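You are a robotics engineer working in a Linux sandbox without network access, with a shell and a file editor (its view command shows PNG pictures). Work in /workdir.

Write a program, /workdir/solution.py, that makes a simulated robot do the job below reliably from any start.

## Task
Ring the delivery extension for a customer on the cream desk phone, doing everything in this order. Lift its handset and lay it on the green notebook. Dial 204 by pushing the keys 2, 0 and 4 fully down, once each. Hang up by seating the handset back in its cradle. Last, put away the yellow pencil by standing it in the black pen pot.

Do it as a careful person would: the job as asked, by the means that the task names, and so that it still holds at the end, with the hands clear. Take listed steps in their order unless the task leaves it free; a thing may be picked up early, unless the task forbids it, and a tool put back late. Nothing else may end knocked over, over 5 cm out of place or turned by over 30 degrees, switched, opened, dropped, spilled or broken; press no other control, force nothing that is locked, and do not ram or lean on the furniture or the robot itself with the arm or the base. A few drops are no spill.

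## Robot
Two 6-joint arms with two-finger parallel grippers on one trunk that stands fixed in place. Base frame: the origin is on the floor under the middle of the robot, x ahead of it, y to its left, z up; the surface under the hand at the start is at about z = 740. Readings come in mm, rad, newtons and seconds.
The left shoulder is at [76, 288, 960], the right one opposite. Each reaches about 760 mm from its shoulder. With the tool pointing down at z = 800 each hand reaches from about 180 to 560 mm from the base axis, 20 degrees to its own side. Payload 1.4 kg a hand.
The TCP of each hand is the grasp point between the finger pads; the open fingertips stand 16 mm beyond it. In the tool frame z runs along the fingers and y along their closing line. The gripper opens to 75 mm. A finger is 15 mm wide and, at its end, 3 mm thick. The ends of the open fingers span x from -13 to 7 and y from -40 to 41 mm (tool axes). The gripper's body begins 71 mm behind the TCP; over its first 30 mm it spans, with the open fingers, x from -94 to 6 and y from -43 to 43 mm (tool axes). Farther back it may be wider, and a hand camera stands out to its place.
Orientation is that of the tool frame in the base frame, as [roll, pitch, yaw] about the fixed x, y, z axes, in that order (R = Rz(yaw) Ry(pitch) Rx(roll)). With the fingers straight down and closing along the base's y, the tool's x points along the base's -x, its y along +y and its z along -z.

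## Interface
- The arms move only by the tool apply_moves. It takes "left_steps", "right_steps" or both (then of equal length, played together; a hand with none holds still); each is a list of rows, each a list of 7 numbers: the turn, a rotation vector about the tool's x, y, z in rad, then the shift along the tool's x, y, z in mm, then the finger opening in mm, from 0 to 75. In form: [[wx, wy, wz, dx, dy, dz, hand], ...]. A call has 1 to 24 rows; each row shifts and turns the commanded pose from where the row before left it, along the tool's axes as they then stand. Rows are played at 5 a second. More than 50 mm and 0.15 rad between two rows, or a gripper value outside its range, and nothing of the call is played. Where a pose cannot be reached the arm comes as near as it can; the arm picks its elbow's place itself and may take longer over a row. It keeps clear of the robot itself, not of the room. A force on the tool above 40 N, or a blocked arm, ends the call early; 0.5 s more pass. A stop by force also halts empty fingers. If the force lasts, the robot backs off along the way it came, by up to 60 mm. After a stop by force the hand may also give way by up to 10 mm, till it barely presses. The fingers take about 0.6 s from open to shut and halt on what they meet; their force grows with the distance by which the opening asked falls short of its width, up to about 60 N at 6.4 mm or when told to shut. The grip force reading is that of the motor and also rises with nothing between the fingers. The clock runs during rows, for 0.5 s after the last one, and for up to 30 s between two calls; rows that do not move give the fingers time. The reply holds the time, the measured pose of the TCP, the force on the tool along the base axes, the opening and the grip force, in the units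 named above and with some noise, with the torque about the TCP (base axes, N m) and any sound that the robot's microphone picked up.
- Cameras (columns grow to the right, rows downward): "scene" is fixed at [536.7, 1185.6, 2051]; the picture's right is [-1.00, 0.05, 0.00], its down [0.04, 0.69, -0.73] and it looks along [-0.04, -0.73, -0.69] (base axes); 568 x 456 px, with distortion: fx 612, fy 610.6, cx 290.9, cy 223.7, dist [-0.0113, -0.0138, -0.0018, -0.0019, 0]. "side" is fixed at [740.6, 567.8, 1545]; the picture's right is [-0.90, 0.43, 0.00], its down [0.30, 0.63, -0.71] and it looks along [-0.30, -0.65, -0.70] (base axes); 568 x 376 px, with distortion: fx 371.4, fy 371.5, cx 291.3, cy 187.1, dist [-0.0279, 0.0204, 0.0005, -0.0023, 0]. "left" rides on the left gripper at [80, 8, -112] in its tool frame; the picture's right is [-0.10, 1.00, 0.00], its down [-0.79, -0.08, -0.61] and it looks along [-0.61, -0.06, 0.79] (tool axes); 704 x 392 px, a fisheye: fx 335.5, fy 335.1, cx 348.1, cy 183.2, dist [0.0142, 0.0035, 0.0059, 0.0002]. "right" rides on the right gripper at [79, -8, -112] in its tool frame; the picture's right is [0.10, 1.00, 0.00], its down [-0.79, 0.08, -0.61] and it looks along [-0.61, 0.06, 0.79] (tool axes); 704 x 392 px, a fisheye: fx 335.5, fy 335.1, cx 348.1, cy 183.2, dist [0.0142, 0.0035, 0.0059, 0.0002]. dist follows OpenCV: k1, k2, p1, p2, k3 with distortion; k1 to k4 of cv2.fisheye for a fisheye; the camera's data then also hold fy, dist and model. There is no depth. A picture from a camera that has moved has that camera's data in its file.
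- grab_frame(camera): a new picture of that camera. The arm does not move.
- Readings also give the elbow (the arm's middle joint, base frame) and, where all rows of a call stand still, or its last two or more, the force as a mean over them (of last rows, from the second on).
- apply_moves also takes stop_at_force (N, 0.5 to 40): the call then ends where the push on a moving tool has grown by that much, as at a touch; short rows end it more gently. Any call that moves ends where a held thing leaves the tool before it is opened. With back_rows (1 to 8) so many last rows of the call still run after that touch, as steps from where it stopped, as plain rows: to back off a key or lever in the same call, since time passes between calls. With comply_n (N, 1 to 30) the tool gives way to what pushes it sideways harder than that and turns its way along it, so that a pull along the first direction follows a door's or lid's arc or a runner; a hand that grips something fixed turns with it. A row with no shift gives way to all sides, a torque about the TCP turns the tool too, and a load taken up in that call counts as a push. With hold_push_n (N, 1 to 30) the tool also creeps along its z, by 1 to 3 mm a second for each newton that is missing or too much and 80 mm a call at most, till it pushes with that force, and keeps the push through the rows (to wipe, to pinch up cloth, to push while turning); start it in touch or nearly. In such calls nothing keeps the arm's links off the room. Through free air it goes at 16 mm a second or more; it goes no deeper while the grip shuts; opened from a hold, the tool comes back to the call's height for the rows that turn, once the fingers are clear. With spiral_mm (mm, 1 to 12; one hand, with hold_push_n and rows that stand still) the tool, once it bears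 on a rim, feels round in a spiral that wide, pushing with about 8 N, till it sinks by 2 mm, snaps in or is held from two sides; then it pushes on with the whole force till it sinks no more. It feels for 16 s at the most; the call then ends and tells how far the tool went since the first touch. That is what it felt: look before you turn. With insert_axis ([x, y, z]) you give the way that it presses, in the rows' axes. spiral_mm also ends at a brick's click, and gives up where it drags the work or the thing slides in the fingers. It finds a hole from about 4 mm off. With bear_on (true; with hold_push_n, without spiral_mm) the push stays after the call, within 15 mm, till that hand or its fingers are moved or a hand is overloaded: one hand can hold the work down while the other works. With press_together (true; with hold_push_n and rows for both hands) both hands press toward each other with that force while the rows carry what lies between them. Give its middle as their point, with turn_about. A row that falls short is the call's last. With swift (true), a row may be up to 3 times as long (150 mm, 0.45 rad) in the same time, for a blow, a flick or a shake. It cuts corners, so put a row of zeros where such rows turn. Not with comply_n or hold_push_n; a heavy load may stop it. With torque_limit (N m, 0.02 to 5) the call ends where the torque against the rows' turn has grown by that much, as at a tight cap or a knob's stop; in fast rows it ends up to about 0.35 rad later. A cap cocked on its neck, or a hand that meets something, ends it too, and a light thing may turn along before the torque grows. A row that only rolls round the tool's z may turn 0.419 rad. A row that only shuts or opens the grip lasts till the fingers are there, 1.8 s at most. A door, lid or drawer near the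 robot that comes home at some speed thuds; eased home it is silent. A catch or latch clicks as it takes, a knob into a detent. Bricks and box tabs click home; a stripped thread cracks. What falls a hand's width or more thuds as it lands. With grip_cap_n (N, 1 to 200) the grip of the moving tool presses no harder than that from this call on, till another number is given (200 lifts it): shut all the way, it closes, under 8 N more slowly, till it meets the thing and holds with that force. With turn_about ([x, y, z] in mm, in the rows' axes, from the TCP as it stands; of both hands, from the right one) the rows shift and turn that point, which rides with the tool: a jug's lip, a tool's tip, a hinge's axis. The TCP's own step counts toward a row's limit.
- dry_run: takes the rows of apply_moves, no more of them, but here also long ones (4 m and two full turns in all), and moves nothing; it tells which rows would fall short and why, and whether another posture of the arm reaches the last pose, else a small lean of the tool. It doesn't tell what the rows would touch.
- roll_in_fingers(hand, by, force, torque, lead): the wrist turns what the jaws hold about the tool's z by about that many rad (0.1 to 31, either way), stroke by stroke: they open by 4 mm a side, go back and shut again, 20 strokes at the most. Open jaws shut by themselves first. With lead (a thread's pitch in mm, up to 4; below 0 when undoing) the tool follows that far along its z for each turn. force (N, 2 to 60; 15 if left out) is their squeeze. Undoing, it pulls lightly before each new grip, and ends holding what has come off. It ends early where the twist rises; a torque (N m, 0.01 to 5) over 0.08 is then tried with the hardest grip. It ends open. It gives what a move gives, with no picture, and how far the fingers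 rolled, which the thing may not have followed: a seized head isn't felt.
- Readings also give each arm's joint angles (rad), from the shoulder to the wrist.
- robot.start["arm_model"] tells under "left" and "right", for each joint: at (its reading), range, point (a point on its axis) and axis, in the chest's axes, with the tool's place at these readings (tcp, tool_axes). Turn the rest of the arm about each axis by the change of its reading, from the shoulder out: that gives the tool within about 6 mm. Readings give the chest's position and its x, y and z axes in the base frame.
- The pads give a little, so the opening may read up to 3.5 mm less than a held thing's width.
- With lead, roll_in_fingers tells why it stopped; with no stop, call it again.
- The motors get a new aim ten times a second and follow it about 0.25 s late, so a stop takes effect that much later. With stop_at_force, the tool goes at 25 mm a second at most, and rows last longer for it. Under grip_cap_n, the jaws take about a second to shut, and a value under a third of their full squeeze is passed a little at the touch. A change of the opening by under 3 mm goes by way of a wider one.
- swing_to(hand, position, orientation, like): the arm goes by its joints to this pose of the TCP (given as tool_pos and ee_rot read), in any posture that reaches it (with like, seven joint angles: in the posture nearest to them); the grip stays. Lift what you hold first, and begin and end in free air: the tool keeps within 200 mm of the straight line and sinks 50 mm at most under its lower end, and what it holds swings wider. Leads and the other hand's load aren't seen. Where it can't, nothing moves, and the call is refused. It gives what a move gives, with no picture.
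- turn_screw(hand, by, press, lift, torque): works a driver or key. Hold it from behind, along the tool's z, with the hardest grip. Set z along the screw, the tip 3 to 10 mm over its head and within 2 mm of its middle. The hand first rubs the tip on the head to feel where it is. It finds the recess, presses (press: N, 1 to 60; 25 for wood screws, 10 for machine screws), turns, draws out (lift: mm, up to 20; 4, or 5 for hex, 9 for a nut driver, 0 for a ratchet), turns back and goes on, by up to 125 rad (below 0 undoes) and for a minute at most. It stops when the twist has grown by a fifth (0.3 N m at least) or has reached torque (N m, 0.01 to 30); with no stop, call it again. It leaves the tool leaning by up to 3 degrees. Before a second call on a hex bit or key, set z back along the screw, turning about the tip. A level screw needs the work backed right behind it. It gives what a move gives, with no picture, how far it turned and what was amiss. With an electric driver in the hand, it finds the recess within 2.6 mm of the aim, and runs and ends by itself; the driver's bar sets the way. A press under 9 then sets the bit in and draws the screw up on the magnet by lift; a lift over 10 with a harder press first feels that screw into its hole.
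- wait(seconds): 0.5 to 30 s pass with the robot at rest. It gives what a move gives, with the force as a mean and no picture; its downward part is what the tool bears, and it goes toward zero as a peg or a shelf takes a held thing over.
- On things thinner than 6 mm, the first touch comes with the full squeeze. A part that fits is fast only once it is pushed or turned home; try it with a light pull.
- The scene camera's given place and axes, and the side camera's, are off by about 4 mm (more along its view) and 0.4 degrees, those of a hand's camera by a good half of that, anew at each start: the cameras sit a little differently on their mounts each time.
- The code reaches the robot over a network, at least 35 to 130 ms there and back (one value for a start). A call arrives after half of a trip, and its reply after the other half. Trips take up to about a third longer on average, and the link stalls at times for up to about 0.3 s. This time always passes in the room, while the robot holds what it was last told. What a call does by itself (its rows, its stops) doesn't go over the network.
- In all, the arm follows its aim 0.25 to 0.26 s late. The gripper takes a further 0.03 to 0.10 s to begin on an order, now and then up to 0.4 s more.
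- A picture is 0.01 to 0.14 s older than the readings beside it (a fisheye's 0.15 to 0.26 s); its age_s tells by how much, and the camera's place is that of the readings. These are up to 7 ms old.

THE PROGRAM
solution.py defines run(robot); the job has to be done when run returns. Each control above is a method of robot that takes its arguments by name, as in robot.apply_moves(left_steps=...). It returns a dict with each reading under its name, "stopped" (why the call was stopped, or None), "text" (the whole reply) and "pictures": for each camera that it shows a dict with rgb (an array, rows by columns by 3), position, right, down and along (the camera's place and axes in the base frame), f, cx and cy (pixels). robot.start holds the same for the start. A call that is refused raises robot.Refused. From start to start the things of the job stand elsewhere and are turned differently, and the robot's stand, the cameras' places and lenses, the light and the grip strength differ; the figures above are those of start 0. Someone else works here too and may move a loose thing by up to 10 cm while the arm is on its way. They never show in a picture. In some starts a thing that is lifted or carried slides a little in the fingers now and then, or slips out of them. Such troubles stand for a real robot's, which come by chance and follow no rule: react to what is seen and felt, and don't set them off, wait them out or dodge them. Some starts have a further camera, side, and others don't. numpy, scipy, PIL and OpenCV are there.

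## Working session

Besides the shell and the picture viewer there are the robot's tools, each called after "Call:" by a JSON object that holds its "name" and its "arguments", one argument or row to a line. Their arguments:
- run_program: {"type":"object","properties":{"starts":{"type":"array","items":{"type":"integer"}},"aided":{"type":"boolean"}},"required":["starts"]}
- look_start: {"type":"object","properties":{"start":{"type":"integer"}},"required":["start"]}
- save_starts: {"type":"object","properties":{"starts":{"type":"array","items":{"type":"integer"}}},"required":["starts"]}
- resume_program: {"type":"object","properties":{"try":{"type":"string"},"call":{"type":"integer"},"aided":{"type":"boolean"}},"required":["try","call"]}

Start 0 reads:
time: 0.0
left_tool_pos: [238.6, 134.5, 1033.0]
left_ee_rot: [3.133, 0.0, 3.14]
left_wrist_force: [-0.8, 1.1, -0.3]
left_torque: [-0.01, 0.02, -0.04]
left_opening: 75.1
left_grip_force: 0.0
left_joint angles: [0.644, 0.044, 0.0, 1.569, 1.534, 1.578, 0.642]
left_elbow: [84.9, 281.3, 1224.0]
right_tool_pos: [398.1, -300.2, 883.5]
right_ee_rot: [-3.136, 0.005, -3.135]
right_wrist_force: [-0.4, 0.3, -0.2]
right_torque: [-0.04, 0.03, 0.04]
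right_opening: 75.1
right_grip_force: 0.1
right_joint angles: [0.003, 0.468, 0.0, 1.63, 1.038, 1.576, -0.003]
right_elbow: [199.0, -300.1, 1196.2]
chest position: [0.1, -0.1, 959.9]
chest axes: [[1.0, 0.0, 0.0], [0.0, 1.0, 0.0], [0.0, 0.0, 1.0]]
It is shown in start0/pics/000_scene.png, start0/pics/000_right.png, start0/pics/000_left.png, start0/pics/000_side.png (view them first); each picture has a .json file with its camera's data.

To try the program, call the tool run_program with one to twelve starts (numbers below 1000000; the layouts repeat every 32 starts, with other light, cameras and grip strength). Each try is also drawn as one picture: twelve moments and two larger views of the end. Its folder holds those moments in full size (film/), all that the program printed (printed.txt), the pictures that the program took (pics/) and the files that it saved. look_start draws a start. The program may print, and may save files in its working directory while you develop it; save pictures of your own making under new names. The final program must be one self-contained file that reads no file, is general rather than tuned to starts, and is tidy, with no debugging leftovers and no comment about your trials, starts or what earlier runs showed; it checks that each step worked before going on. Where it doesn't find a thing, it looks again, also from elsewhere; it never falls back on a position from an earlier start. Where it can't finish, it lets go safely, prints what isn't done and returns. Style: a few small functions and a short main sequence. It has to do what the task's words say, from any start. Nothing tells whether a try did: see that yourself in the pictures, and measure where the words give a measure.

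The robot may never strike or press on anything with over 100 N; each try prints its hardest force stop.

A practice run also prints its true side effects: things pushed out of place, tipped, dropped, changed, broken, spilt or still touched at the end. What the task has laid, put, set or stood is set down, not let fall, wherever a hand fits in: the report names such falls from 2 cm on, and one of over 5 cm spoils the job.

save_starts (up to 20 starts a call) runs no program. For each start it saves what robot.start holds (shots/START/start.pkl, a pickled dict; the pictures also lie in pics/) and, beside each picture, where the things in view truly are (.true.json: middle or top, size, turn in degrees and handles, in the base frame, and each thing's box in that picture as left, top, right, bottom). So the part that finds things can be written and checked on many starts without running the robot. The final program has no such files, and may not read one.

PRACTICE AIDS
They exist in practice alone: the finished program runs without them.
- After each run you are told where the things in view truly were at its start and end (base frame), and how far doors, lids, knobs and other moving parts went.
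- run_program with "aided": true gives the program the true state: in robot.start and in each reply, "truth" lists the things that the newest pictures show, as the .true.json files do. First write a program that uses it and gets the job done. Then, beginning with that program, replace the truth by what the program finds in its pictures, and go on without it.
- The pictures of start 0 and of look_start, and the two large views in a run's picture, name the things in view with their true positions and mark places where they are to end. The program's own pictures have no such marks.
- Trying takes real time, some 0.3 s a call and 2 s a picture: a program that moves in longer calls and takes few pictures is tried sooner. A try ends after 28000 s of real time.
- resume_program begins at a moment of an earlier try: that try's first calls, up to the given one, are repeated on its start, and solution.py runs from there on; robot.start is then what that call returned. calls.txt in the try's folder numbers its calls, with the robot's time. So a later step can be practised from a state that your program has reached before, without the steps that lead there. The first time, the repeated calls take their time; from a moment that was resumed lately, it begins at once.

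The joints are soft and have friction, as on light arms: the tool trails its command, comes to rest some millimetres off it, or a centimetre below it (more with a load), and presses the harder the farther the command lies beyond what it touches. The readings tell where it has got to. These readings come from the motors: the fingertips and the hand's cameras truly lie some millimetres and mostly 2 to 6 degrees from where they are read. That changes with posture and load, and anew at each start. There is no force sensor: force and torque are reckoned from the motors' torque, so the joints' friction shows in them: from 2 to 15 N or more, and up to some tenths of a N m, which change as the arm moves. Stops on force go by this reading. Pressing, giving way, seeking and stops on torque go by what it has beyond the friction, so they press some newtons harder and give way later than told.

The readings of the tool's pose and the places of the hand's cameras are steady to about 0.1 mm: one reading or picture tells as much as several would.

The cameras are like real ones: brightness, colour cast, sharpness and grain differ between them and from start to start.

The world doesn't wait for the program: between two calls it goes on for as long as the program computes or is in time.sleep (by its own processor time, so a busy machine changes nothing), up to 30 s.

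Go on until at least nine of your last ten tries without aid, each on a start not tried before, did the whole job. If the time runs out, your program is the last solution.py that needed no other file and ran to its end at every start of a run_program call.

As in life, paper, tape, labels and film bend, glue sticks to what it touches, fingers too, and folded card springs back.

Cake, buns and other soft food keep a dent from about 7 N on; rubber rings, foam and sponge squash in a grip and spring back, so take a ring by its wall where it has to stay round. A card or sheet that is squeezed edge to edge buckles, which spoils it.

```bash
cd /workdir; ls -laR . | head -50; cat start0/pics/*.json; nproc; free -g; python3 -c "import cv2, numpy, scipy; print(cv2.__version__, numpy.__version__, scipy.__version__)"; python3 --version; pip list 2>/dev/null
```

```text
.:
total 16
drwxr-xr-x  4 agent agent 4096 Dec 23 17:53 .
drwxr-xr-x 22 root  root  4096 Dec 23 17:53 ..
drwxr-xr-x  2 agent agent 4096 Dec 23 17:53 pics
drwxr-xr-x  3 agent agent 4096 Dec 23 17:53 start0

./pics:
total 8
drwxr-xr-x 2 agent agent 4096 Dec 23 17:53 .
drwxr-xr-x 4 agent agent 4096 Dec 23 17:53 ..

./start0:
total 12
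drwxr-xr-x 3 agent agent 4096 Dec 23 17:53 .
drwxr-xr-x 4 agent agent 4096 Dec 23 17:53 ..
drwxr-xr-x 2 agent agent 4096 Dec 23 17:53 pics

./start0/pics:
total 1584
drwxr-xr-x 2 agent agent   4096 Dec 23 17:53 .
drwxr-xr-x 3 agent agent   4096 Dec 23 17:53 ..
-rw-r--r-- 1 agent agent    270 Jan  1  1970 000_left.json
-rw-r--r-- 1 agent agent 424240 Jan  1  1970 000_left.png
-rw-r--r-- 1 agent agent    271 Jan  1  1970 000_right.json
-rw-r--r-- 1 agent agent 362602 Jan  1  1970 000_right.png
-rw-r--r-- 1 agent agent    278 Jan  1  1970 000_scene.json
-rw-r--r-- 1 agent agent 423235 Jan  1  1970 000_scene.png
-rw-r--r-- 1 agent agent    275 Jan  1  1970 000_side.json
-rw-r--r-- 1 agent agent 380631 Jan  1  1970 000_side.png
{"position": [159.1, 141.3, 1144.9], "right": [0.0987, 0.995, 0.0075], "down": [0.7875, -0.0828, 0.6106], "along": [0.6083, -0.0543, -0.7919], "f": 335.5, "cx": 348.1, "cy": 183.2, "fy": 335.1, "dist": [0.0142, 0.0035, 0.0059, 0.0002], "model": "fisheye", "age_s": 0.18}{"position": [318.1, -307.9, 995.0], "right": [-0.1055, 0.9944, -0.0074], "down": [0.7843, 0.0878, 0.6141], "along": [0.6113, 0.059, -0.7892], "f": 335.5, "cx": 348.1, "cy": 183.2, "fy": 335.1, "dist": [0.0142, 0.0035, 0.0059, 0.0002], "model": "fisheye", "age_s": 0.195}{"position": [536.7, 1185.6, 2051.0], "right": [-0.9986, 0.0534, 0.0], "down": [0.0367, 0.6864, -0.7263], "along": [-0.0388, -0.7252, -0.6874], "f": 612.0, "cx": 290.9, "cy": 223.7, "fy": 610.6, "dist": [-0.0113, -0.0138, -0.0018, -0.0019, 0], "model": "radial", "age_s": 0.094}{"position": [740.6, 567.8, 1545.0], "right": [-0.9045, 0.4266, 0.0], "down": [0.2986, 0.6332, -0.7141], "along": [-0.3046, -0.6458, -0.7001], "f": 371.4, "cx": 291.3, "cy": 187.1, "fy": 371.5, "dist": [-0.0279, 0.0204, 0.0005, -0.0023, 0], "model":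 "radial", "age_s": 0.031}2
               total        used        free      shared  buff/cache   available
Mem:               3           0           3           0           0           3
Swap:              0           0           0
4.12.0 2.3.5 1.16.1
Python 3.13.15
```

View /workdir/start0/pics/000_scene.png

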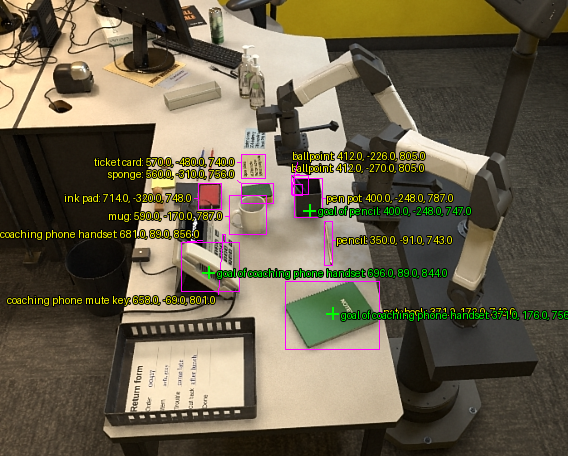

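View /workdir/start0/pics/000_right.png

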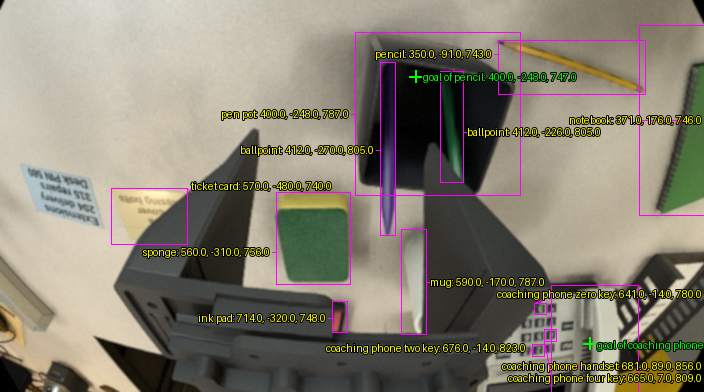

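View /workdir/start0/pics/000_left.png

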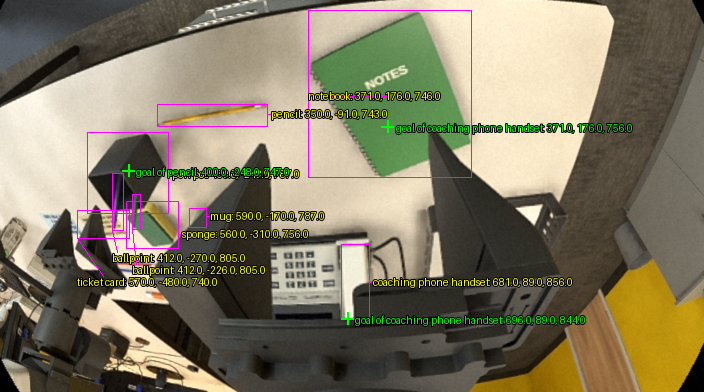

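View /workdir/start0/pics/000_side.png

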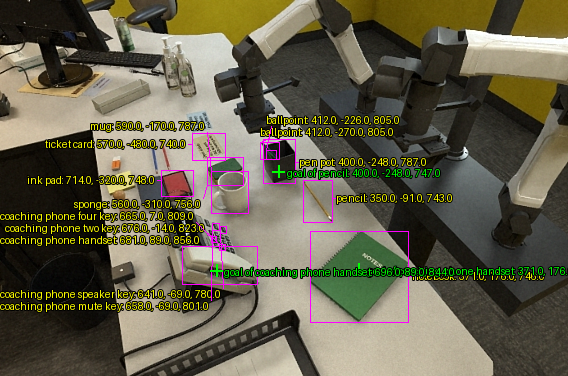

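Call:
{"name": "save_starts", "arguments": {
  "starts": [0,1,2,3,4,5,6,7,8,9,10,11,12,13,14,15,16,17,18,19]
}}

```text
shots/0: start.pkl, pics/000_scene.true.json, pics/000_right.true.json, pics/000_left.true.json, pics/000_side.true.json
shots/1: start.pkl, pics/000_scene.true.json, pics/000_right.true.json, pics/000_left.true.json, pics/000_side.true.json
shots/2: start.pkl, pics/000_scene.true.json, pics/000_right.true.json, pics/000_left.true.json, pics/000_side.true.json
shots/3: start.pkl, pics/000_scene.true.json, pics/000_right.true.json, pics/000_left.true.json, pics/000_side.true.json
shots/4: start.pkl, pics/000_scene.true.json, pics/000_right.true.json, pics/000_left.true.json, pics/000_side.true.json
shots/5: start.pkl, pics/000_scene.true.json, pics/000_right.true.json, pics/000_left.true.json, pics/000_side.true.json
shots/6: start.pkl, pics/000_scene.true.json, pics/000_right.true.json, pics/000_left.true.json, pics/000_side.true.json
shots/7: start.pkl, pics/000_scene.true.json, pics/000_right.true.json, pics/000_left.true.json, pics/000_side.true.json
shots/8: start.pkl, pics/000_scene.true.json, pics/000_right.true.json, pics/000_left.true.json, pics/000_side.true.json
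shots/9: start.pkl, pics/000_scene.true.json, pics/000_right.true.json, pics/000_left.true.json, pics/000_side.true.json
shots/10: start.pkl, pics/000_scene.true.json, pics/000_right.true.json, pics/000_left.true.json, pics/000_side.true.json
shots/11: start.pkl, pics/000_scene.true.json, pics/000_right.true.json, pics/000_left.true.json, pics/000_side.true.json
shots/12: start.pkl, pics/000_scene.true.json, pics/000_right.true.json, pics/000_left.true.json, pics/000_side.true.json
shots/13: start.pkl, pics/000_scene.true.json, pics/000_right.true.json, pics/000_left.true.json, pics/000_side.true.json
shots/14: start.pkl, pics/000_scene.true.json, pics/000_right.true.json, pics/000_left.true.json, pics/000_side.true.json
shots/15: start.pkl, pics/000_scene.true.json, pics/000_right.true.json, pics/000_left.true.json, pics/000_side.true.json
shots/16: start.pkl, pics/000_scene.true.json, pics/000_right.true.json, pics/000_left.true.json, pics/000_side.true.json
shots/17: start.pkl, pics/000_scene.true.json, pics/000_right.true.json, pics/000_left.true.json, pics/000_side.true.json
shots/18: start.pkl, pics/000_scene.true.json, pics/000_right.true.json, pics/000_left.true.json, pics/000_side.true.json
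shots/19: start.pkl, pics/000_scene.true.json, pics/000_right.true.json, pics/000_left.true.json, pics/000_side.true.json
```

```bash
cd /workdir; ls -R shots/0; python3 -c "
import pickle, pprint, numpy as np
s=pickle.load(open('shots/0/start.pkl','rb'))
for k,v in s.items():
    if k=='pictures':
        for c,p in v.items():
            print(c,{a:(b.shape if hasattr(b,'shape') else b) for a,b in p.items()})
    else:
        print(k, repr(v))
"; cat shots/0/pics/000_scene.true.json; echo; cat shots/0/pics/000_side.true.json
```

```text
shots/0:
pics
start.pkl

shots/0/pics:
000_left.json
000_left.png
000_left.true.json
000_right.json
000_right.png
000_right.true.json
000_scene.json
000_scene.png
000_scene.true.json
000_side.json
000_side.png
000_side.true.json
stopped None
text 'time: 0.0\nleft_tool_pos: [238.6, 134.5, 1033.0]\nleft_ee_rot: [3.133, 0.0, 3.14]\nleft_wrist_force: [-0.8, 1.1, -0.3]\nleft_torque: [-0.01, 0.02, -0.04]\nleft_opening: 75.1\nleft_grip_force: 0.0\nleft_joint angles: [0.644, 0.044, 0.0, 1.569, 1.534, 1.578, 0.642]\nleft_elbow: [84.9, 281.3, 1224.0]\nright_tool_pos: [398.1, -300.2, 883.5]\nright_ee_rot: [-3.136, 0.005, -3.135]\nright_wrist_force: [-0.4, 0.3, -0.2]\nright_torque: [-0.04, 0.03, 0.04]\nright_opening: 75.1\nright_grip_force: 0.1\nright_joint angles: [0.003, 0.468, 0.0, 1.63, 1.038, 1.576, -0.003]\nright_elbow: [199.0, -300.1, 1196.2]\nchest position: [0.1, -0.1, 959.9]\nchest axes: [[1.0, 0.0, 0.0], [0.0, 1.0, 0.0], [0.0, 0.0, 1.0]]'
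time 0.0
left_tool_pos [238.6, 134.5, 1033.0]
left_ee_rot [3.133, 0.0, 3.14]
left_wrist_force [-0.8, 1.1, -0.3]
left_torque [-0.01, 0.02, -0.04]
left_opening 75.1
left_grip_force 0.0
left_joint angles [0.644, 0.044, 0.0, 1.569, 1.534, 1.578, 0.642]
left_elbow [84.9, 281.3, 1224.0]
right_tool_pos [398.1, -300.2, 883.5]
right_ee_rot [-3.136, 0.005, -3.135]
right_wrist_force [-0.4, 0.3, -0.2]
right_torque [-0.04, 0.03, 0.04]
right_opening 75.1
right_grip_force 0.1
right_joint angles [0.003, 0.468, 0.0, 1.63, 1.038, 1.576, -0.003]
right_elbow [199.0, -300.1, 1196.2]
chest position [0.1, -0.1, 959.9]
chest axes [[1.0, 0.0, 0.0], [0.0, 1.0, 0.0], [0.0, 0.0, 1.0]]
scene {'position': (3,), 'right': (3,), 'down': (3,), 'along': (3,), 'f': 612.0, 'cx': 290.9, 'cy': 223.7, 'fy': 610.6, 'dist': (5,), 'model': 'radial', 'age_s': 0.094, 'rgb': (456, 568, 3)}
right {'position': (3,), 'right': (3,), 'down': (3,), 'along': (3,), 'f': 335.5, 'cx': 348.1, 'cy': 183.2, 'fy': 335.1, 'dist': (4,), 'model': 'fisheye', 'age_s': 0.195, 'rgb': (392, 704, 3)}
left {'position': (3,), 'right': (3,), 'down': (3,), 'along': (3,), 'f': 335.5, 'cx': 348.1, 'cy': 183.2, 'fy': 335.1, 'dist': (4,), 'model': 'fisheye', 'age_s': 0.18, 'rgb': (392, 704, 3)}
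side {'position': (3,), 'right': (3,), 'down': (3,), 'along': (3,), 'f': 371.4, 'cx': 291.3, 'cy': 187.1, 'fy': 371.5, 'dist': (5,), 'model': 'radial', 'age_s': 0.031, 'rgb': (376, 568, 3)}
arm_model {'left': {'at': [0.6442, 0.04328, 0.0, 1.56992, 1.5338, 1.57813, 0.64263], 'range': [[-2.58309, 3.01942], [-1.53589, 2.05949], [0.0, 0.0], [0.03491, 3.05433], [-1.53589, 1.53589], [0.03491, 3.10669], [-2.05949, 2.05949]], 'point': [[60.0, 300.0, -40.9], [76.0, 288.0, 0.0], [76.0, 288.0, 0.0], [85.1, 281.1, 263.8], [282.9, 132.6, 313.3], [314.2, 109.1, 239.1], [282.6, 133.2, 204.0]], 'axis': [[0.0, 0.0, -1.0], [0.6005, 0.7996, 0.0], [0.0, 0.0, 0.0], [0.6005, 0.7996, 0.0], [0.6005, 0.7996, 0.0], [0.7996, -0.6005, -0.0055], [-0.0001, -0.0092, 1.0]], 'slides': [False, False, False, False, False, False, False], 'tcp': [238.6, 134.4, 73.0], 'tool_axes': [[-1.0, 0.0015, -0.0001], [0.0015, 1.0, 0.0092], [0.0001, 0.0092, -1.0]]}, 'right': {'at': [0.00332, 0.4681, 0.0, 1.63031, 1.03865, 1.57673, -0.00419], 'range': [[-2.58309, 3.01942], [-1.53589, 2.05949], [0.0, 0.0], [0.03491, 3.05433], [-1.53589, 1.53589], [0.03491, 3.10669], [-2.05949, 2.05949]], 'point': [[60.0, -300.0, -40.9], [80.0, -299.9, 0.0], [80.0, -299.9, 0.0], [199.1, -299.5, 235.6], [441.0, -298.7, 164.1], [480.8, -298.6, 90.3], [441.5, -298.9, 54.8]], 'axis': [[0.0, 0.0, 1.0], [-0.0034, 1.0, 0.0], [0.0, 0.0, 0.0], [-0.0034, 1.0, 0.0], [-0.0034, 1.0, 0.0], [-1.0, -0.0034, -0.0045], [0.0045, -0.0058, -1.0]], 'slides': [False, False, False, False, False, False, False], 'tcp': [398.1, -300.0, -76.4], 'tool_axes': [[-1.0, -0.0076, -0.0045], [-0.0076, 1.0, -0.0059], [0.0045, -0.0058, -1.0]]}}
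{"time_s": 0.0, "things": [{"name": "coaching phone handset", "centre": [681.0, 89.0, 856.0], "size": [48.0, 196.0, 39.0], "yaw": -90.0, "tilt": 50, "foot_top_z": [768.0, 943.0], "box": [181, 242, 239, 291]}, {"name": "notebook", "centre": [371.0, 176.0, 746.0], "size": [155.0, 210.0, 13.0], "yaw": 111.0, "tilt": 0, "foot_top_z": [740.0, 753.0], "box": [285, 281, 379, 349]}, {"name": "coaching phone two key", "centre": [676.0, -14.0, 823.0], "handles": [[675.0, -14.0, 824.0]], "moves": "slides", "axis": [0.77, 0.0, -0.64], "now": 0.0, "shut_open": [0.0, 2.0]}, {"name": "coaching phone zero key", "centre": [641.0, -14.0, 780.0], "handles": [[640.0, -14.0, 781.0]], "moves": "slides", "axis": [0.77, 0.0, -0.64], "now": 0.0, "shut_open": [0.0, 2.0]}, {"name": "coaching phone four key", "centre": [665.0, 7.0, 809.0], "handles": [[663.0, 7.0, 810.0]], "moves": "slides", "axis": [0.77, 0.0, -0.64], "now": 0.0, "shut_open": [0.0, 2.0]}, {"name": "coaching phone cradle", "top": [696.0, 89.0, 844.0], "size": [56.0, 200.0], "yaw": -90.0}, {"name": "pencil", "centre": [350.0, -91.0, 743.0], "size": [8.0, 7.0, 182.0], "yaw": -180.0, "tilt": 90, "foot_top_z": [740.0, 747.0], "box": [324, 221, 332, 265]}, {"name": "pen pot", "centre": [400.0, -248.0, 787.0], "size": [78.0, 78.0, 95.0], "yaw": 180.0, "tilt": 0, "foot_top_z": [740.0, 835.0], "box": [294, 178, 322, 217]}, {"name": "ballpoint", "centre": [412.0, -270.0, 805.0], "size": [8.0, 8.0, 140.0], "yaw": -90.0, "tilt": 32, "foot_top_z": [744.0, 866.0], "box": [291, 175, 308, 194]}, {"name": "ballpoint", "centre": [412.0, -226.0, 805.0], "size": [8.0, 8.0, 140.0], "yaw": -90.0, "tilt": 32, "foot_top_z": [744.0, 866.0], "box": [292, 184, 302, 195]}, {"name": "sponge", "centre": [560.0, -310.0, 756.0], "corners": [[520.0, -346.0, 743.0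], [609.0, -333.0, 743.0], [600.0, -274.0, 757.0], [511.0, -287.0, 769.0]], "top_z": 772.0, "box": [241, 183, 273, 203]}, {"name": "mug", "centre": [590.0, -170.0, 787.0], "size": [116.0, 78.0, 95.0], "yaw": 20.0, "tilt": 0, "foot_top_z": [740.0, 835.0], "handles": [[640.0, -152.0, 795.0]], "box": [229, 195, 266, 234]}, {"name": "ticket card", "centre": [570.0, -480.0, 740.0], "size": [127.0, 76.0, 0.0], "yaw": -87.0, "tilt": 0, "foot_top_z": [740.0, 740.0], "box": [241, 154, 265, 178]}, {"name": "ink pad", "centre": [714.0, -320.0, 748.0], "size": [110.0, 72.0, 16.0], "yaw": -90.0, "tilt": 0, "foot_top_z": [740.0, 756.0], "box": [198, 183, 221, 209]}, {"name": "coaching phone speaker key", "centre": [641.0, -69.0, 780.0], "handles": [[640.0, -69.0, 781.0]], "moves": "slides", "axis": [0.77, 0.0, -0.64], "now": 0.0, "shut_open": [0.0, 2.0]}, {"name": "coaching phone mute key", "centre": [658.0, -69.0, 801.0], "handles": [[657.0, -69.0, 802.0]], "moves": "slides", "axis": [0.77, 0.0, -0.64], "now": 0.0, "shut_open": [0.0, 2.0], "box": [222, 234, 225, 242]}]}
{"time_s": 0.0, "things": [{"name": "coaching phone handset", "centre": [681.0, 89.0, 856.0], "size": [48.0, 196.0, 39.0], "yaw": -90.0, "tilt": 50, "foot_top_z": [768.0, 943.0], "box": [182, 246, 257, 284]}, {"name": "notebook", "centre": [371.0, 176.0, 746.0], "size": [155.0, 210.0, 13.0], "yaw": 111.0, "tilt": 0, "foot_top_z": [740.0, 753.0], "box": [310, 231, 408, 322]}, {"name": "coaching phone two key", "centre": [676.0, -14.0, 823.0], "handles": [[675.0, -14.0, 824.0]], "moves": "slides", "axis": [0.77, 0.0, -0.64], "now": 0.0, "shut_open": [0.0, 2.0], "box": [211, 236, 216, 242]}, {"name": "coaching phone zero key", "centre": [641.0, -14.0, 780.0], "handles": [[640.0, -14.0, 781.0]], "moves": "slides", "axis":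 [0.77, 0.0, -0.64], "now": 0.0, "shut_open": [0.0, 2.0]}, {"name": "coaching phone four key", "centre": [665.0, 7.0, 809.0], "handles": [[663.0, 7.0, 810.0]], "moves": "slides", "axis": [0.77, 0.0, -0.64], "now": 0.0, "shut_open": [0.0, 2.0], "box": [219, 244, 225, 250]}, {"name": "coaching phone cradle", "top": [696.0, 89.0, 844.0], "size": [56.0, 200.0], "yaw": -90.0}, {"name": "pencil", "centre": [350.0, -91.0, 743.0], "size": [8.0, 7.0, 182.0], "yaw": -180.0, "tilt": 90, "foot_top_z": [740.0, 747.0], "box": [303, 180, 332, 222]}, {"name": "pen pot", "centre": [400.0, -248.0, 787.0], "size": [78.0, 78.0, 95.0], "yaw": 180.0, "tilt": 0, "foot_top_z": [740.0, 835.0], "box": [263, 139, 295, 183]}, {"name": "ballpoint", "centre": [412.0, -270.0, 805.0], "size": [8.0, 8.0, 140.0], "yaw": -90.0, "tilt": 32, "foot_top_z": [744.0, 866.0], "box": [260, 142, 279, 159]}, {"name": "ballpoint", "centre": [412.0, -226.0, 805.0], "size": [8.0, 8.0, 140.0], "yaw": -90.0, "tilt": 32, "foot_top_z": [744.0, 866.0], "box": [266, 150, 276, 159]}, {"name": "sponge", "centre": [560.0, -310.0, 756.0], "corners": [[520.0, -346.0, 743.0], [609.0, -333.0, 743.0], [600.0, -274.0, 757.0], [511.0, -287.0, 769.0]], "top_z": 772.0, "box": [207, 157, 243, 185]}, {"name": "mug", "centre": [590.0, -170.0, 787.0], "size": [116.0, 78.0, 95.0], "yaw": 20.0, "tilt": 0, "foot_top_z": [740.0, 835.0], "handles": [[640.0, -152.0, 795.0]], "box": [211, 171, 248, 213]}, {"name": "ticket card", "centre": [570.0, -480.0, 740.0], "size": [127.0, 76.0, 0.0], "yaw": -87.0, "tilt": 0, "foot_top_z": [740.0, 740.0], "box": [192, 133, 225, 160]}, {"name": "ink pad", "centre": [714.0, -320.0, 748.0], "size": [110.0, 72.0, 16.0], "yaw": -90.0, "tilt": 0, "foot_top_z": [740.0, 756.0], "box": [161, 170, 193, 196]}, {"name":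 "coaching phone speaker key", "centre": [641.0, -69.0, 780.0], "handles": [[640.0, -69.0, 781.0]], "moves": "slides", "axis": [0.77, 0.0, -0.64], "now": 0.0, "shut_open": [0.0, 2.0], "box": [220, 226, 226, 233]}, {"name": "coaching phone mute key", "centre": [658.0, -69.0, 801.0], "handles": [[657.0, -69.0, 802.0]], "moves": "slides", "axis": [0.77, 0.0, -0.64], "now": 0.0, "shut_open": [0.0, 2.0], "box": [212, 223, 219, 230]}]}
```

Call:
{"name": "save_starts", "arguments": {
  "starts": [20,21,22,23,24,25,26,27,28,29,30,31,32,33,34,35,36,37,38,39]
}}

```text
shots/20: start.pkl, pics/000_scene.true.json, pics/000_right.true.json, pics/000_left.true.json, pics/000_side.true.json
shots/21: start.pkl, pics/000_scene.true.json, pics/000_right.true.json, pics/000_left.true.json, pics/000_side.true.json
shots/22: start.pkl, pics/000_scene.true.json, pics/000_right.true.json, pics/000_left.true.json, pics/000_side.true.json
shots/23: start.pkl, pics/000_scene.true.json, pics/000_right.true.json, pics/000_left.true.json, pics/000_side.true.json
shots/24: start.pkl, pics/000_scene.true.json, pics/000_right.true.json, pics/000_left.true.json, pics/000_side.true.json
shots/25: start.pkl, pics/000_scene.true.json, pics/000_right.true.json, pics/000_left.true.json, pics/000_side.true.json
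shots/26: start.pkl, pics/000_scene.true.json, pics/000_right.true.json, pics/000_left.true.json, pics/000_side.true.json
shots/27: start.pkl, pics/000_scene.true.json, pics/000_right.true.json, pics/000_left.true.json, pics/000_side.true.json
shots/28: start.pkl, pics/000_scene.true.json, pics/000_right.true.json, pics/000_left.true.json, pics/000_side.true.json
shots/29: start.pkl, pics/000_scene.true.json, pics/000_right.true.json, pics/000_left.true.json, pics/000_side.true.json
shots/30: start.pkl, pics/000_scene.true.json, pics/000_right.true.json, pics/000_left.true.json, pics/000_side.true.json
shots/31: start.pkl, pics/000_scene.true.json, pics/000_right.true.json, pics/000_left.true.json, pics/000_side.true.json
shots/32: start.pkl, pics/000_scene.true.json, pics/000_right.true.json, pics/000_left.true.json, pics/000_side.true.json
shots/33: start.pkl, pics/000_scene.true.json, pics/000_right.true.json, pics/000_left.true.json, pics/000_side.true.json
shots/34: start.pkl, pics/000_scene.true.json, pics/000_right.true.json, pics/000_left.true.json, pics/000_side.true.json
shots/35: start.pkl, pics/000_scene.true.json, pics/000_right.true.json, pics/000_left.true.json, pics/000_side.true.json
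shots/36: start.pkl, pics/000_scene.true.json, pics/000_right.true.json, pics/000_left.true.json, pics/000_side.true.json
shots/37: start.pkl, pics/000_scene.true.json, pics/000_right.true.json, pics/000_left.true.json, pics/000_side.true.json
shots/38: start.pkl, pics/000_scene.true.json, pics/000_right.true.json, pics/000_left.true.json, pics/000_side.true.json
shots/39: start.pkl, pics/000_scene.true.json, pics/000_right.true.json, pics/000_left.true.json, pics/000_side.true.json
```

```bash
cd /workdir; mkdir -p dev; cat > dev/lay.py <<'E'
import pickle, json, glob, numpy as np
def truth(i):
    T={}
    for f in glob.glob(f'/workdir/shots/{i}/pics/*.true.json'):
        for t in json.load(open(f))['things']:
            T.setdefault(t['name'],t)
    return T
def start(i): return pickle.load(open(f'/workdir/shots/{i}/start.pkl','rb'))
if __name__=='__main__':
  for i in range(40):
    T=truth(i); s=start(i)
    def g(n): 
        t=T.get(n); 
        return None if t is None else (t.get('centre',t.get('top')), t.get('yaw'), t.get('tilt'))
    print(i, list(s['pictures']), s['left_tool_pos'], s['right_tool_pos'], s['chest position'])
    for n in ['coaching phone handset','coaching phone cradle','coaching phone two key','coaching phone zero key','notebook','pencil','pen pot','mug']:
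        print('   ',n,g(n), T.get(n,{}).get('size'))
    print('    others', [n for n in T if 'phone' not in n])
E
python3 dev/lay.py | head -150
```

```text
0 ['scene', 'right', 'left', 'side'] [238.6, 134.5, 1033.0] [398.1, -300.2, 883.5] [0.1, -0.1, 959.9]
    coaching phone handset ([681.0, 89.0, 856.0], -90.0, 50) [48.0, 196.0, 39.0]
    coaching phone cradle ([696.0, 89.0, 844.0], -90.0, None) [56.0, 200.0]
    coaching phone two key ([676.0, -14.0, 823.0], None, None) None
    coaching phone zero key ([641.0, -14.0, 780.0], None, None) None
    notebook ([371.0, 176.0, 746.0], 111.0, 0) [155.0, 210.0, 13.0]
    pencil ([350.0, -91.0, 743.0], -180.0, 90) [8.0, 7.0, 182.0]
    pen pot ([400.0, -248.0, 787.0], 180.0, 0) [78.0, 78.0, 95.0]
    mug ([590.0, -170.0, 787.0], 20.0, 0) [116.0, 78.0, 95.0]
    others ['notebook', 'pencil', 'pen pot', 'ballpoint', 'sponge', 'mug', 'ticket card', 'ink pad']
1 ['scene', 'right', 'left', 'side'] [305.6, 299.6, 1032.8] [285.6, -171.1, 1032.8] [0.1, 0.0, 959.9]
    coaching phone handset ([681.0, 39.0, 856.0], -90.0, 50) [48.0, 196.0, 39.0]
    coaching phone cradle ([696.0, 39.0, 844.0], -90.0, None) [56.0, 200.0]
    coaching phone two key ([676.0, -64.0, 823.0], None, None) None
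    coaching phone zero key ([641.0, -64.0, 780.0], None, None) None
    notebook ([388.0, 127.0, 746.0], -70.0, 0) [155.0, 210.0, 13.0]
    pencil ([350.0, -141.0, 743.0], 180.0, 90) [8.0, 7.0, 182.0]
    pen pot ([423.0, -236.0, 787.0], -25.0, 0) [78.0, 78.0, 95.0]
    mug ([590.0, -220.0, 787.0], 20.0, 0) [116.0, 78.0, 95.0]
    others ['notebook', 'pencil', 'pen pot', 'ballpoint', 'mug', 'sponge']
2 ['scene', 'right', 'left', 'side'] [306.9, 300.3, 1032.1] [244.7, -122.6, 1033.0] [-0.0, 0.0, 960.0]
    coaching phone handset ([731.0, 39.0, 856.0], -90.0, 50) [48.0, 196.0, 39.0]
    coaching phone cradle ([746.0, 39.0, 844.0], -90.0, None) [56.0, 200.0]
    coaching phone two key ([726.0, -64.0, 823.0], None, None) None
    coaching phone zero key ([691.0, -64.0, 780.0], None, None) None
    notebook ([435.0, 184.0, 746.0], 103.0, 0) [155.0, 210.0, 13.0]
    pencil ([400.0, -141.0, 743.0], 180.0, 90) [8.0, 7.0, 182.0]
    pen pot ([488.0, -244.0, 787.0], -82.0, 0) [78.0, 78.0, 95.0]
    mug None None
    others ['notebook', 'pencil', 'pen pot', 'ballpoint']
3 ['scene', 'right', 'left', 'side'] [241.5, 481.4, 1031.5] [397.5, -301.7, 884.5] [-0.0, 0.2, 960.1]
    coaching phone handset ([681.0, 139.0, 856.0], -90.0, 50) [48.0, 196.0, 39.0]
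    coaching phone cradle ([696.0, 139.0, 844.0], -90.0, None) [56.0, 200.0]
    coaching phone two key ([676.0, 36.0, 823.0], None, None) None
    coaching phone zero key ([641.0, 36.0, 780.0], None, None) None
    notebook ([349.0, 250.0, 746.0], -88.0, 0) [155.0, 210.0, 13.0]
    pencil ([350.0, -41.0, 743.0], -180.0, 90) [8.0, 7.0, 182.0]
    pen pot ([368.0, -202.0, 787.0], -8.0, 0) [78.0, 78.0, 95.0]
    mug ([590.0, -120.0, 787.0], 20.0, 0) [116.0, 78.0, 95.0]
    others ['notebook', 'pencil', 'pen pot', 'ballpoint', 'sponge', 'ticket card', 'mug', 'ink pad', 'extension card']
4 ['scene', 'right', 'left', 'side'] [305.9, 297.3, 1033.9] [247.3, -121.9, 1036.4] [-0.1, -0.0, 959.9]
    coaching phone handset ([731.0, -11.0, 856.0], -90.0, 50) [48.0, 196.0, 39.0]
    coaching phone cradle ([746.0, -11.0, 844.0], -90.0, None) [56.0, 200.0]
    coaching phone two key ([726.0, -114.0, 823.0], None, None) None
    coaching phone zero key ([691.0, -114.0, 780.0], None, None) None
    notebook ([376.0, 58.0, 746.0], -109.0, 0) [155.0, 210.0, 13.0]
    pencil ([400.0, -191.0, 743.0], 180.0, 90) [8.0, 7.0, 182.0]
    pen pot ([480.0, -290.0, 787.0], -154.0, 0) [78.0, 78.0, 95.0]
    mug None None
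    others ['notebook', 'pencil', 'pen pot', 'ballpoint']
5 ['scene', 'right', 'left', 'side'] [306.0, 300.0, 1032.0] [248.8, -109.1, 1032.7] [0.0, 0.0, 959.9]
    coaching phone handset ([681.0, 89.0, 856.0], -90.0, 50) [48.0, 196.0, 39.0]
    coaching phone cradle ([696.0, 89.0, 844.0], -90.0, None) [56.0, 200.0]
    coaching phone two key ([676.0, -14.0, 823.0], None, None) None
    coaching phone zero key ([641.0, -14.0, 780.0], None, None) None
    notebook ([390.0, 212.0, 746.0], 179.0, 0) [155.0, 210.0, 13.0]
    pencil ([350.0, -91.0, 743.0], 180.0, 90) [8.0, 7.0, 182.0]
    pen pot ([421.0, -159.0, 787.0], 21.0, 0) [78.0, 78.0, 95.0]
    mug ([590.0, -170.0, 787.0], 20.0, 0) [116.0, 78.0, 95.0]
    others ['notebook', 'pencil', 'pen pot', 'ballpoint', 'mug']
6 ['scene', 'right', 'left', 'side'] [397.4, 300.7, 884.8] [396.6, -300.0, 884.3] [-0.0, 0.1, 960.1]
    coaching phone handset ([681.0, 39.0, 856.0], -90.0, 50) [48.0, 196.0, 39.0]
    coaching phone cradle ([696.0, 39.0, 844.0], -90.0, None) [56.0, 200.0]
    coaching phone two key ([676.0, -64.0, 823.0], None, None) None
    coaching phone zero key ([641.0, -64.0, 780.0], None, None) None
    notebook ([417.0, 135.0, 746.0], -152.0, 0) [155.0, 210.0, 13.0]
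    pencil ([350.0, -141.0, 743.0], -180.0, 90) [8.0, 7.0, 182.0]
    pen pot ([461.0, -262.0, 787.0], 2.0, 0) [78.0, 78.0, 95.0]
    mug ([590.0, -220.0, 787.0], 20.0, 0) [116.0, 78.0, 95.0]
    others ['notebook', 'pencil', 'pen pot', 'ballpoint', 'sponge', 'mug', 'ticket card']
7 ['scene', 'right', 'left', 'side'] [241.6, 125.5, 1032.5] [397.7, -299.7, 884.4] [-0.2, -0.1, 960.0]
    coaching phone handset ([681.0, 89.0, 856.0], -90.0, 50) [48.0, 196.0, 39.0]
    coaching phone cradle ([696.0, 89.0, 844.0], -90.0, None) [56.0, 200.0]
    coaching phone two key ([676.0, -14.0, 823.0], None, None) None
    coaching phone zero key ([641.0, -14.0, 780.0], None, None) None
    notebook ([401.0, 265.0, 746.0], -159.0, 0) [155.0, 210.0, 13.0]
    pencil ([350.0, -91.0, 743.0], -180.0, 90) [8.0, 7.0, 182.0]
    pen pot ([440.0, -220.0, 787.0], -136.0, 0) [78.0, 78.0, 95.0]
    mug ([590.0, -170.0, 787.0], 20.0, 0) [116.0, 78.0, 95.0]
    others ['notebook', 'pencil', 'pen pot', 'ballpoint', 'sponge', 'mug', 'ticket card', 'ink pad']
8 ['scene', 'right', 'left', 'side'] [158.0, 536.9, 1033.5] [397.4, -302.0, 884.3] [-0.2, 0.1, 959.8]
    coaching phone handset ([489.0, 474.0, 856.0], -45.0, 50) [48.0, 196.0, 39.0]
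    coaching phone cradle ([500.0, 484.0, 844.0], -45.0, None) [56.0, 200.0]
    coaching phone two key ([559.0, 398.0, 823.0], None, None) None
    coaching phone zero key ([534.0, 372.0, 780.0], None, None) None
    notebook ([388.0, 293.0, 746.0], -44.0, 0) [155.0, 210.0, 13.0]
    pencil ([383.0, 112.0, 743.0], -135.0, 90) [8.0, 7.0, 182.0]
    pen pot ([511.0, 81.0, 787.0], 105.0, 0) [78.0, 78.0, 95.0]
    mug None None
    others ['notebook', 'pencil', 'pen pot', 'return form', 'letter tray', 'ballpoint']
9 ['scene', 'right', 'left', 'side'] [240.6, 481.6, 1032.3] [398.1, -302.8, 884.8] [0.1, -0.0, 959.9]
    coaching phone handset ([681.0, 139.0, 856.0], -90.0, 50) [48.0, 196.0, 39.0]
    coaching phone cradle ([696.0, 139.0, 844.0], -90.0, None) [56.0, 200.0]
    coaching phone two key ([676.0, 36.0, 823.0], None, None) None
    coaching phone zero key ([641.0, 36.0, 780.0], None, None) None
    notebook ([402.0, 263.0, 746.0], -145.0, 0) [155.0, 210.0, 13.0]
    pencil ([350.0, -41.0, 743.0], -180.0, 90) [8.0, 7.0, 182.0]
    pen pot ([370.0, -199.0, 787.0], 19.0, 0) [78.0, 78.0, 95.0]
    mug ([590.0, -120.0, 787.0], 20.0, 0) [116.0, 78.0, 95.0]
    others ['notebook', 'pencil', 'pen pot', 'ballpoint', 'sponge', 'ticket card', 'mug', 'ink pad', 'extension card']
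10 ['scene', 'right', 'left', 'side'] [252.2, 471.6, 1032.5] [393.9, -301.7, 884.5] [0.0, 0.1, 960.0]
    coaching phone handset ([681.0, 89.0, 856.0], -90.0, 50) [48.0, 196.0, 39.0]
    coaching phone cradle ([696.0, 89.0, 844.0], -90.0, None) [56.0, 200.0]
    coaching phone two key ([676.0, -14.0, 823.0], None, None) None
    coaching phone zero key ([641.0, -14.0, 780.0], None, None) None
    notebook ([340.0, 216.0, 746.0], 77.0, 0) [155.0, 210.0, 13.0]
    pencil ([350.0, -91.0, 743.0], -180.0, 90) [8.0, 7.0, 182.0]
    pen pot ([440.0, -108.0, 787.0], 18.0, 0) [78.0, 78.0, 95.0]
    mug ([590.0, -170.0, 787.0], 20.0, 0) [116.0, 78.0, 95.0]
    others ['notebook', 'pencil', 'pen pot', 'ballpoint', 'sponge', 'mug', 'ticket card', 'ink pad']
11 ['scene', 'right', 'left', 'side'] [279.3, 181.3, 1033.7] [396.5, -302.6, 884.7] [-0.1, 0.1, 960.0]
    coaching phone handset ([681.0, 139.0, 856.0], -90.0, 50) [48.0, 196.0, 39.0]
    coaching phone cradle ([696.0, 139.0, 844.0], -90.0, None) [56.0, 200.0]
    coaching phone two key ([676.0, 36.0, 823.0], None, None) None
    coaching phone zero key ([641.0, 36.0, 780.0], None, None) None
    notebook ([301.0, 202.0, 746.0], 179.0, 0) [155.0, 210.0, 13.0]
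    pencil ([350.0, -41.0, 743.0], -180.0, 90) [8.0, 7.0, 182.0]
    pen pot ([398.0, -202.0, 787.0], -146.0, 0) [78.0, 78.0, 95.0]
    mug ([590.0, -120.0, 787.0], 20.0, 0) [116.0, 78.0, 95.0]
    others ['notebook', 'pencil', 'pen pot', 'ballpoint', 'sponge', 'ticket card', 'mug', 'ink pad', 'extension card']
12 ['scene', 'right', 'left', 'side'] [306.1, 301.7, 1033.4] [239.4, -126.8, 1033.5] [-0.1, 0.1, 960.0]
    coaching phone handset ([731.0, 89.0, 856.0], -90.0, 50) [48.0, 196.0, 39.0]
    coaching phone cradle ([746.0, 89.0, 844.0], -90.0, None) [56.0, 200.0]
    coaching phone two key ([726.0, -14.0, 823.0], None, None) None
    coaching phone zero key ([691.0, -14.0, 780.0], None, None) None
    notebook ([442.0, 162.0, 746.0], -93.0, 0) [155.0, 210.0, 13.0]
    pencil ([400.0, -91.0, 743.0], -180.0, 90) [8.0, 7.0, 182.0]
    pen pot ([475.0, -216.0, 787.0], 90.0, 0) [78.0, 78.0, 95.0]
    mug None None
    others ['notebook', 'pencil', 'pen pot', 'ballpoint']
13 ['scene', 'right', 'left', 'side'] [397.8, 302.5, 893.6] [396.4, -303.0, 884.6] [-0.1, -0.1, 960.2]
    coaching phone handset ([681.0, 89.0, 856.0], -90.0, 50) [48.0, 196.0, 39.0]
    coaching phone cradle ([696.0, 89.0, 844.0], -90.0, None) [56.0, 200.0]
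    coaching phone two key ([676.0, -14.0, 823.0], None, None) None
    coaching phone zero key ([641.0, -14.0, 780.0], None, None) None
    notebook ([410.0, 156.0, 746.0], -76.0, 0) [155.0, 210.0, 13.0]
    pencil ([350.0, -91.0, 743.0], -180.0, 90) [8.0, 7.0, 182.0]
    pen pot ([434.0, -252.0, 787.0], 109.0, 0) [78.0, 78.0, 95.0]
    mug ([590.0, -170.0, 787.0], 20.0, 0) [116.0, 78.0, 95.0]
    others ['notebook', 'pencil', 'pen pot', 'ballpoint', 'sponge', 'mug', 'ticket card', 'ink pad']
14 ['scene', 'right', 'left', 'side'] [305.9, 300.1, 1032.4] [246.2, -116.1, 1033.4] [0.1, 0.2, 960.0]
    coaching phone handset ([731.0, 89.0, 856.0], -90.0, 50) [48.0, 196.0, 39.0]
    coaching phone cradle ([746.0, 89.0, 844.0], -90.0, None) [56.0, 200.0]
    coaching phone two key ([726.0, -14.0, 823.0], None, None) None
    coaching phone zero key ([691.0, -14.0, 780.0], None, None) None
    notebook ([440.0, 145.0, 746.0], -30.0, 0) [155.0, 210.0, 13.0]
    pencil ([400.0, -91.0, 743.0], 180.0, 90) [8.0, 7.0, 182.0]
    pen pot ([489.0, -277.0, 787.0], 4.0, 0) [78.0, 78.0, 95.0]
    mug None None
    others ['notebook', 'pencil', 'pen pot', 'ballpoint']Traceback (most recent call last):
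  File "/workdir/dev/lay.py", line 17, in <module>
    print('   ',n,g(n), T.get(n,{}).get('size'))
    ~~~~~^^^^^^^^^^^^^^^^^^^^^^^^^^^^^^^^^^^^^^^
BrokenPipeError: [Errno 32] Broken pipe
```

```bash
cd /workdir; cat > dev/mont.py <<'E'
import sys; sys.path.insert(0,'/workdir/dev')
from lay import *
import cv2
for cam in ['scene','left','right']:
  for k in range(2):
    ims=[]
    for i in range(k*16,k*16+16):
        im=start(i)['pictures'][cam]['rgb'][...,::-1].copy()
        im=cv2.resize(im,(500,400 if cam=='scene' else 280),interpolation=cv2.INTER_AREA)
        cv2.putText(im,str(i),(5,25),0,0.8,(0,0,255),2)
        ims.append(im)
    cv2.imwrite(f'/workdir/dev/m_{cam}{k}.png',np.vstack([np.hstack(ims[r*4:r*4+4]) for r in range(4)]))
E
python3 dev/mont.py
```

```text
(no output)
```

```bash
cd /workdir; cat > dev/tab.py <<'E'
from lay import *
for i in range(40):
    T=truth(i); s=start(i)
    def g(n):
        t=T.get(n)
        if t is None: return '-'
        c=t.get('centre',t.get('top'))
        return f"({c[0]:.0f},{c[1]:.0f},{c[2]:.0f};{t.get('yaw',0):.0f})"
    print(i, len(s['pictures']),'H',g('coaching phone handset'),'N',g('notebook'),'P',g('pencil'),'pot',g('pen pot'),'L',np.round(s['left_tool_pos']).astype(int),'R',np.round(s['right_tool_pos']).astype(int), 'sc',np.round(s['pictures']['scene']['position']).astype(int))
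E
cd dev; python3 tab.py
```

```text
0 4 H (681,89,856;-90) N (371,176,746;111) P (350,-91,743;-180) pot (400,-248,787;180) L [ 239  134 1033] R [ 398 -300  884] sc [ 537 1186 2051]
1 4 H (681,39,856;-90) N (388,127,746;-70) P (350,-141,743;180) pot (423,-236,787;-25) L [ 306  300 1033] R [ 286 -171 1033] sc [ 767 -517 1558]
2 4 H (731,39,856;-90) N (435,184,746;103) P (400,-141,743;180) pot (488,-244,787;-82) L [ 307  300 1032] R [ 245 -123 1033] sc [ 594 -637 1511]
3 4 H (681,139,856;-90) N (349,250,746;-88) P (350,-41,743;-180) pot (368,-202,787;-8) L [ 242  481 1032] R [ 398 -302  884] sc [ 414  734 1628]
4 4 H (731,-11,856;-90) N (376,58,746;-109) P (400,-191,743;180) pot (480,-290,787;-154) L [ 306  297 1034] R [ 247 -122 1036] sc [ 189 -793 1817]
5 4 H (681,89,856;-90) N (390,212,746;179) P (350,-91,743;180) pot (421,-159,787;21) L [ 306  300 1032] R [ 249 -109 1033] sc [ 454 -918 1662]
6 4 H (681,39,856;-90) N (417,135,746;-152) P (350,-141,743;-180) pot (461,-262,787;2) L [397 301 885] R [ 397 -300  884] sc [1017 -508 1382]
7 4 H (681,89,856;-90) N (401,265,746;-159) P (350,-91,743;-180) pot (440,-220,787;-136) L [ 242  126 1032] R [ 398 -300  884] sc [ 415  815 1370]
8 4 H (489,474,856;-45) N (388,293,746;-44) P (383,112,743;-135) pot (511,81,787;105) L [ 158  537 1034] R [ 397 -302  884] sc [1148  -13 1496]
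9 4 H (681,139,856;-90) N (402,263,746;-145) P (350,-41,743;-180) pot (370,-199,787;19) L [ 241  482 1032] R [ 398 -303  885] sc [ 738  624 1643]
10 4 H (681,89,856;-90) N (340,216,746;77) P (350,-91,743;-180) pot (440,-108,787;18) L [ 252  472 1032] R [ 394 -302  884] sc [ 554 -433 1692]
11 4 H (681,139,856;-90) N (301,202,746;179) P (350,-41,743;-180) pot (398,-202,787;-146) L [ 279  181 1034] R [ 396 -303  885] sc [ 496  714 1443]
12 4 H (731,89,856;-90) N (442,162,746;-93) P (400,-91,743;-180) pot (475,-216,787;90) L [ 306  302 1033] R [ 239 -127 1034] sc [ 397 -511 1622]
13 4 H (681,89,856;-90) N (410,156,746;-76) P (350,-91,743;-180) pot (434,-252,787;109) L [398 302 894] R [ 396 -303  885] sc [ 853  381 1631]
14 4 H (731,89,856;-90) N (440,145,746;-30) P (400,-91,743;180) pot (489,-277,787;4) L [ 306  300 1032] R [ 246 -116 1033] sc [ 330 -665 1496]
15 4 H (731,-11,856;-90) N (398,103,746;94) P (400,-191,743;180) pot (475,-366,787;31) L [ 306  300 1033] R [ 280 -184 1033] sc [ 668  534 1582]
16 4 H (681,39,856;-90) N (420,137,746;-120) P (350,-141,743;180) pot (455,-236,787;105) L [ 306  300 1031] R [ 254 -107 1033] sc [ 333 -587 1534]
17 4 H (681,-11,856;-90) N (474,-28,746;-162) P (350,-191,743;-180) pot (422,-272,787;-57) L [ 306  298 1033] R [ 268 -196 1034] sc [ 540 -702 1443]
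18 4 H (681,139,856;-90) N (362,312,746;-56) P (350,-41,743;-180) pot (398,-224,787;-70) L [ 241  483 1030] R [ 396 -300  885] sc [ 663  659 1668]
19 4 H (731,39,856;-90) N (435,177,746;-156) P (400,-141,743;180) pot (454,-305,787;75) L [ 307  300 1031] R [ 283 -178 1033] sc [ 475 -699 1524]
20 4 H (681,-11,856;-90) N (342,117,746;88) P (350,-191,743;-180) pot (409,-359,787;-38) L [394 300 891] R [ 245 -128 1036] sc [  357 -1050  1670]
21 4 H (681,89,856;-90) N (395,262,746;-129) P (350,-91,743;180) pot (434,-232,787;72) L [ 237  136 1033] R [ 247 -118 1033] sc [ 338  754 1488]
22 4 H (681,89,856;-90) N (425,269,746;89) P (350,-91,743;180) pot (435,-219,787;152) L [ 236  136 1034] R [ 251 -109 1032] sc [ 454 -613 1537]
23 4 H (731,-11,856;-90) N (466,138,746;-102) P (400,-191,743;180) pot (497,-278,787;32) L [ 304  300 1032] R [ 284 -173 1033] sc [ 952 -614 1379]
24 4 H (731,39,856;-90) N (376,59,746;81) P (400,-141,743;180) pot (476,-320,787;76) L [ 304  302 1032] R [ 283 -173 1033] sc [ 550  698 1434]
25 4 H (681,39,856;-90) N (355,101,746;-139) P (350,-141,743;180) pot (454,-229,787;147) L [ 306  301 1033] R [ 281 -180 1033] sc [ 634  522 1602]
26 4 H (731,39,856;-90) N (476,204,746;-33) P (400,-141,743;180) pot (491,-153,787;-152) L [ 307  300 1033] R [ 244 -123 1033] sc [ 492  695 1479]
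27 4 H (681,39,856;-90) N (415,185,746;169) P (350,-141,743;180) pot (432,-211,787;-72) L [ 251  114 1033] R [ 244 -122 1033] sc [ 337  727 1402]
28 4 H (681,89,856;-90) N (414,166,746;-64) P (350,-91,743;-180) pot (421,-197,787;12) L [398 298 885] R [ 397 -303  885] sc [ 925 -533 1416]
29 4 H (731,89,856;-90) N (458,202,746;-137) P (400,-91,743;180) pot (516,-204,787;-98) L [ 306  300 1032] R [ 247 -119 1033] sc [ 473 -559 1551]
30 4 H (731,-11,856;-90) N (433,161,746;-87) P (400,-191,743;180) pot (481,-269,787;84) L [ 305  300 1033] R [ 272 -194 1033] sc [ 788 -440 1641]
31 4 H (681,39,856;-90) N (415,222,746;-136) P (350,-141,743;-180) pot (432,-344,787;90) L [397 299 885] R [ 396 -299  884] sc [  341 -1178  2124]
32 4 H (681,89,856;-90) N (371,176,746;111) P (350,-91,743;-180) pot (400,-248,787;180) L [394 301 891] R [ 398 -301  884] sc [ 740  442 1656]
33 4 H (681,39,856;-90) N (388,127,746;-70) P (350,-141,743;180) pot (423,-236,787;-25) L [ 306  298 1032] R [ 248 -114 1033] sc [ 673  624 1505]
34 4 H (731,39,856;-90) N (435,184,746;103) P (400,-141,743;180) pot (488,-244,787;-82) L [ 308  300 1031] R [ 249 -112 1032] sc [ 222 -644 1419]
35 4 H (681,139,856;-90) N (349,250,746;-88) P (350,-41,743;-180) pot (368,-202,787;-8) L [ 238  479 1032] R [ 398 -299  884] sc [ 568  811 1532]
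36 4 H (731,-11,856;-90) N (376,58,746;-109) P (400,-191,743;180) pot (480,-290,787;-154) L [ 306  302 1034] R [ 272 -194 1034] sc [ 869  406 1608]
37 4 H (681,89,856;-90) N (390,212,746;179) P (350,-91,743;180) pot (421,-159,787;21) L [ 236  135 1034] R [ 246 -118 1033] sc [ 475 1046 1633]
38 4 H (681,39,856;-90) N (417,135,746;-152) P (350,-141,743;-180) pot (461,-262,787;2) L [ 306  300 1033] R [ 237 -133 1034] sc [ 652 -513 1614]
39 4 H (681,89,856;-90) N (401,265,746;-159) P (350,-91,743;-180) pot (440,-220,787;-136) L [ 254  469 1030] R [ 398 -301  884] sc [ 787  604 1631]
```

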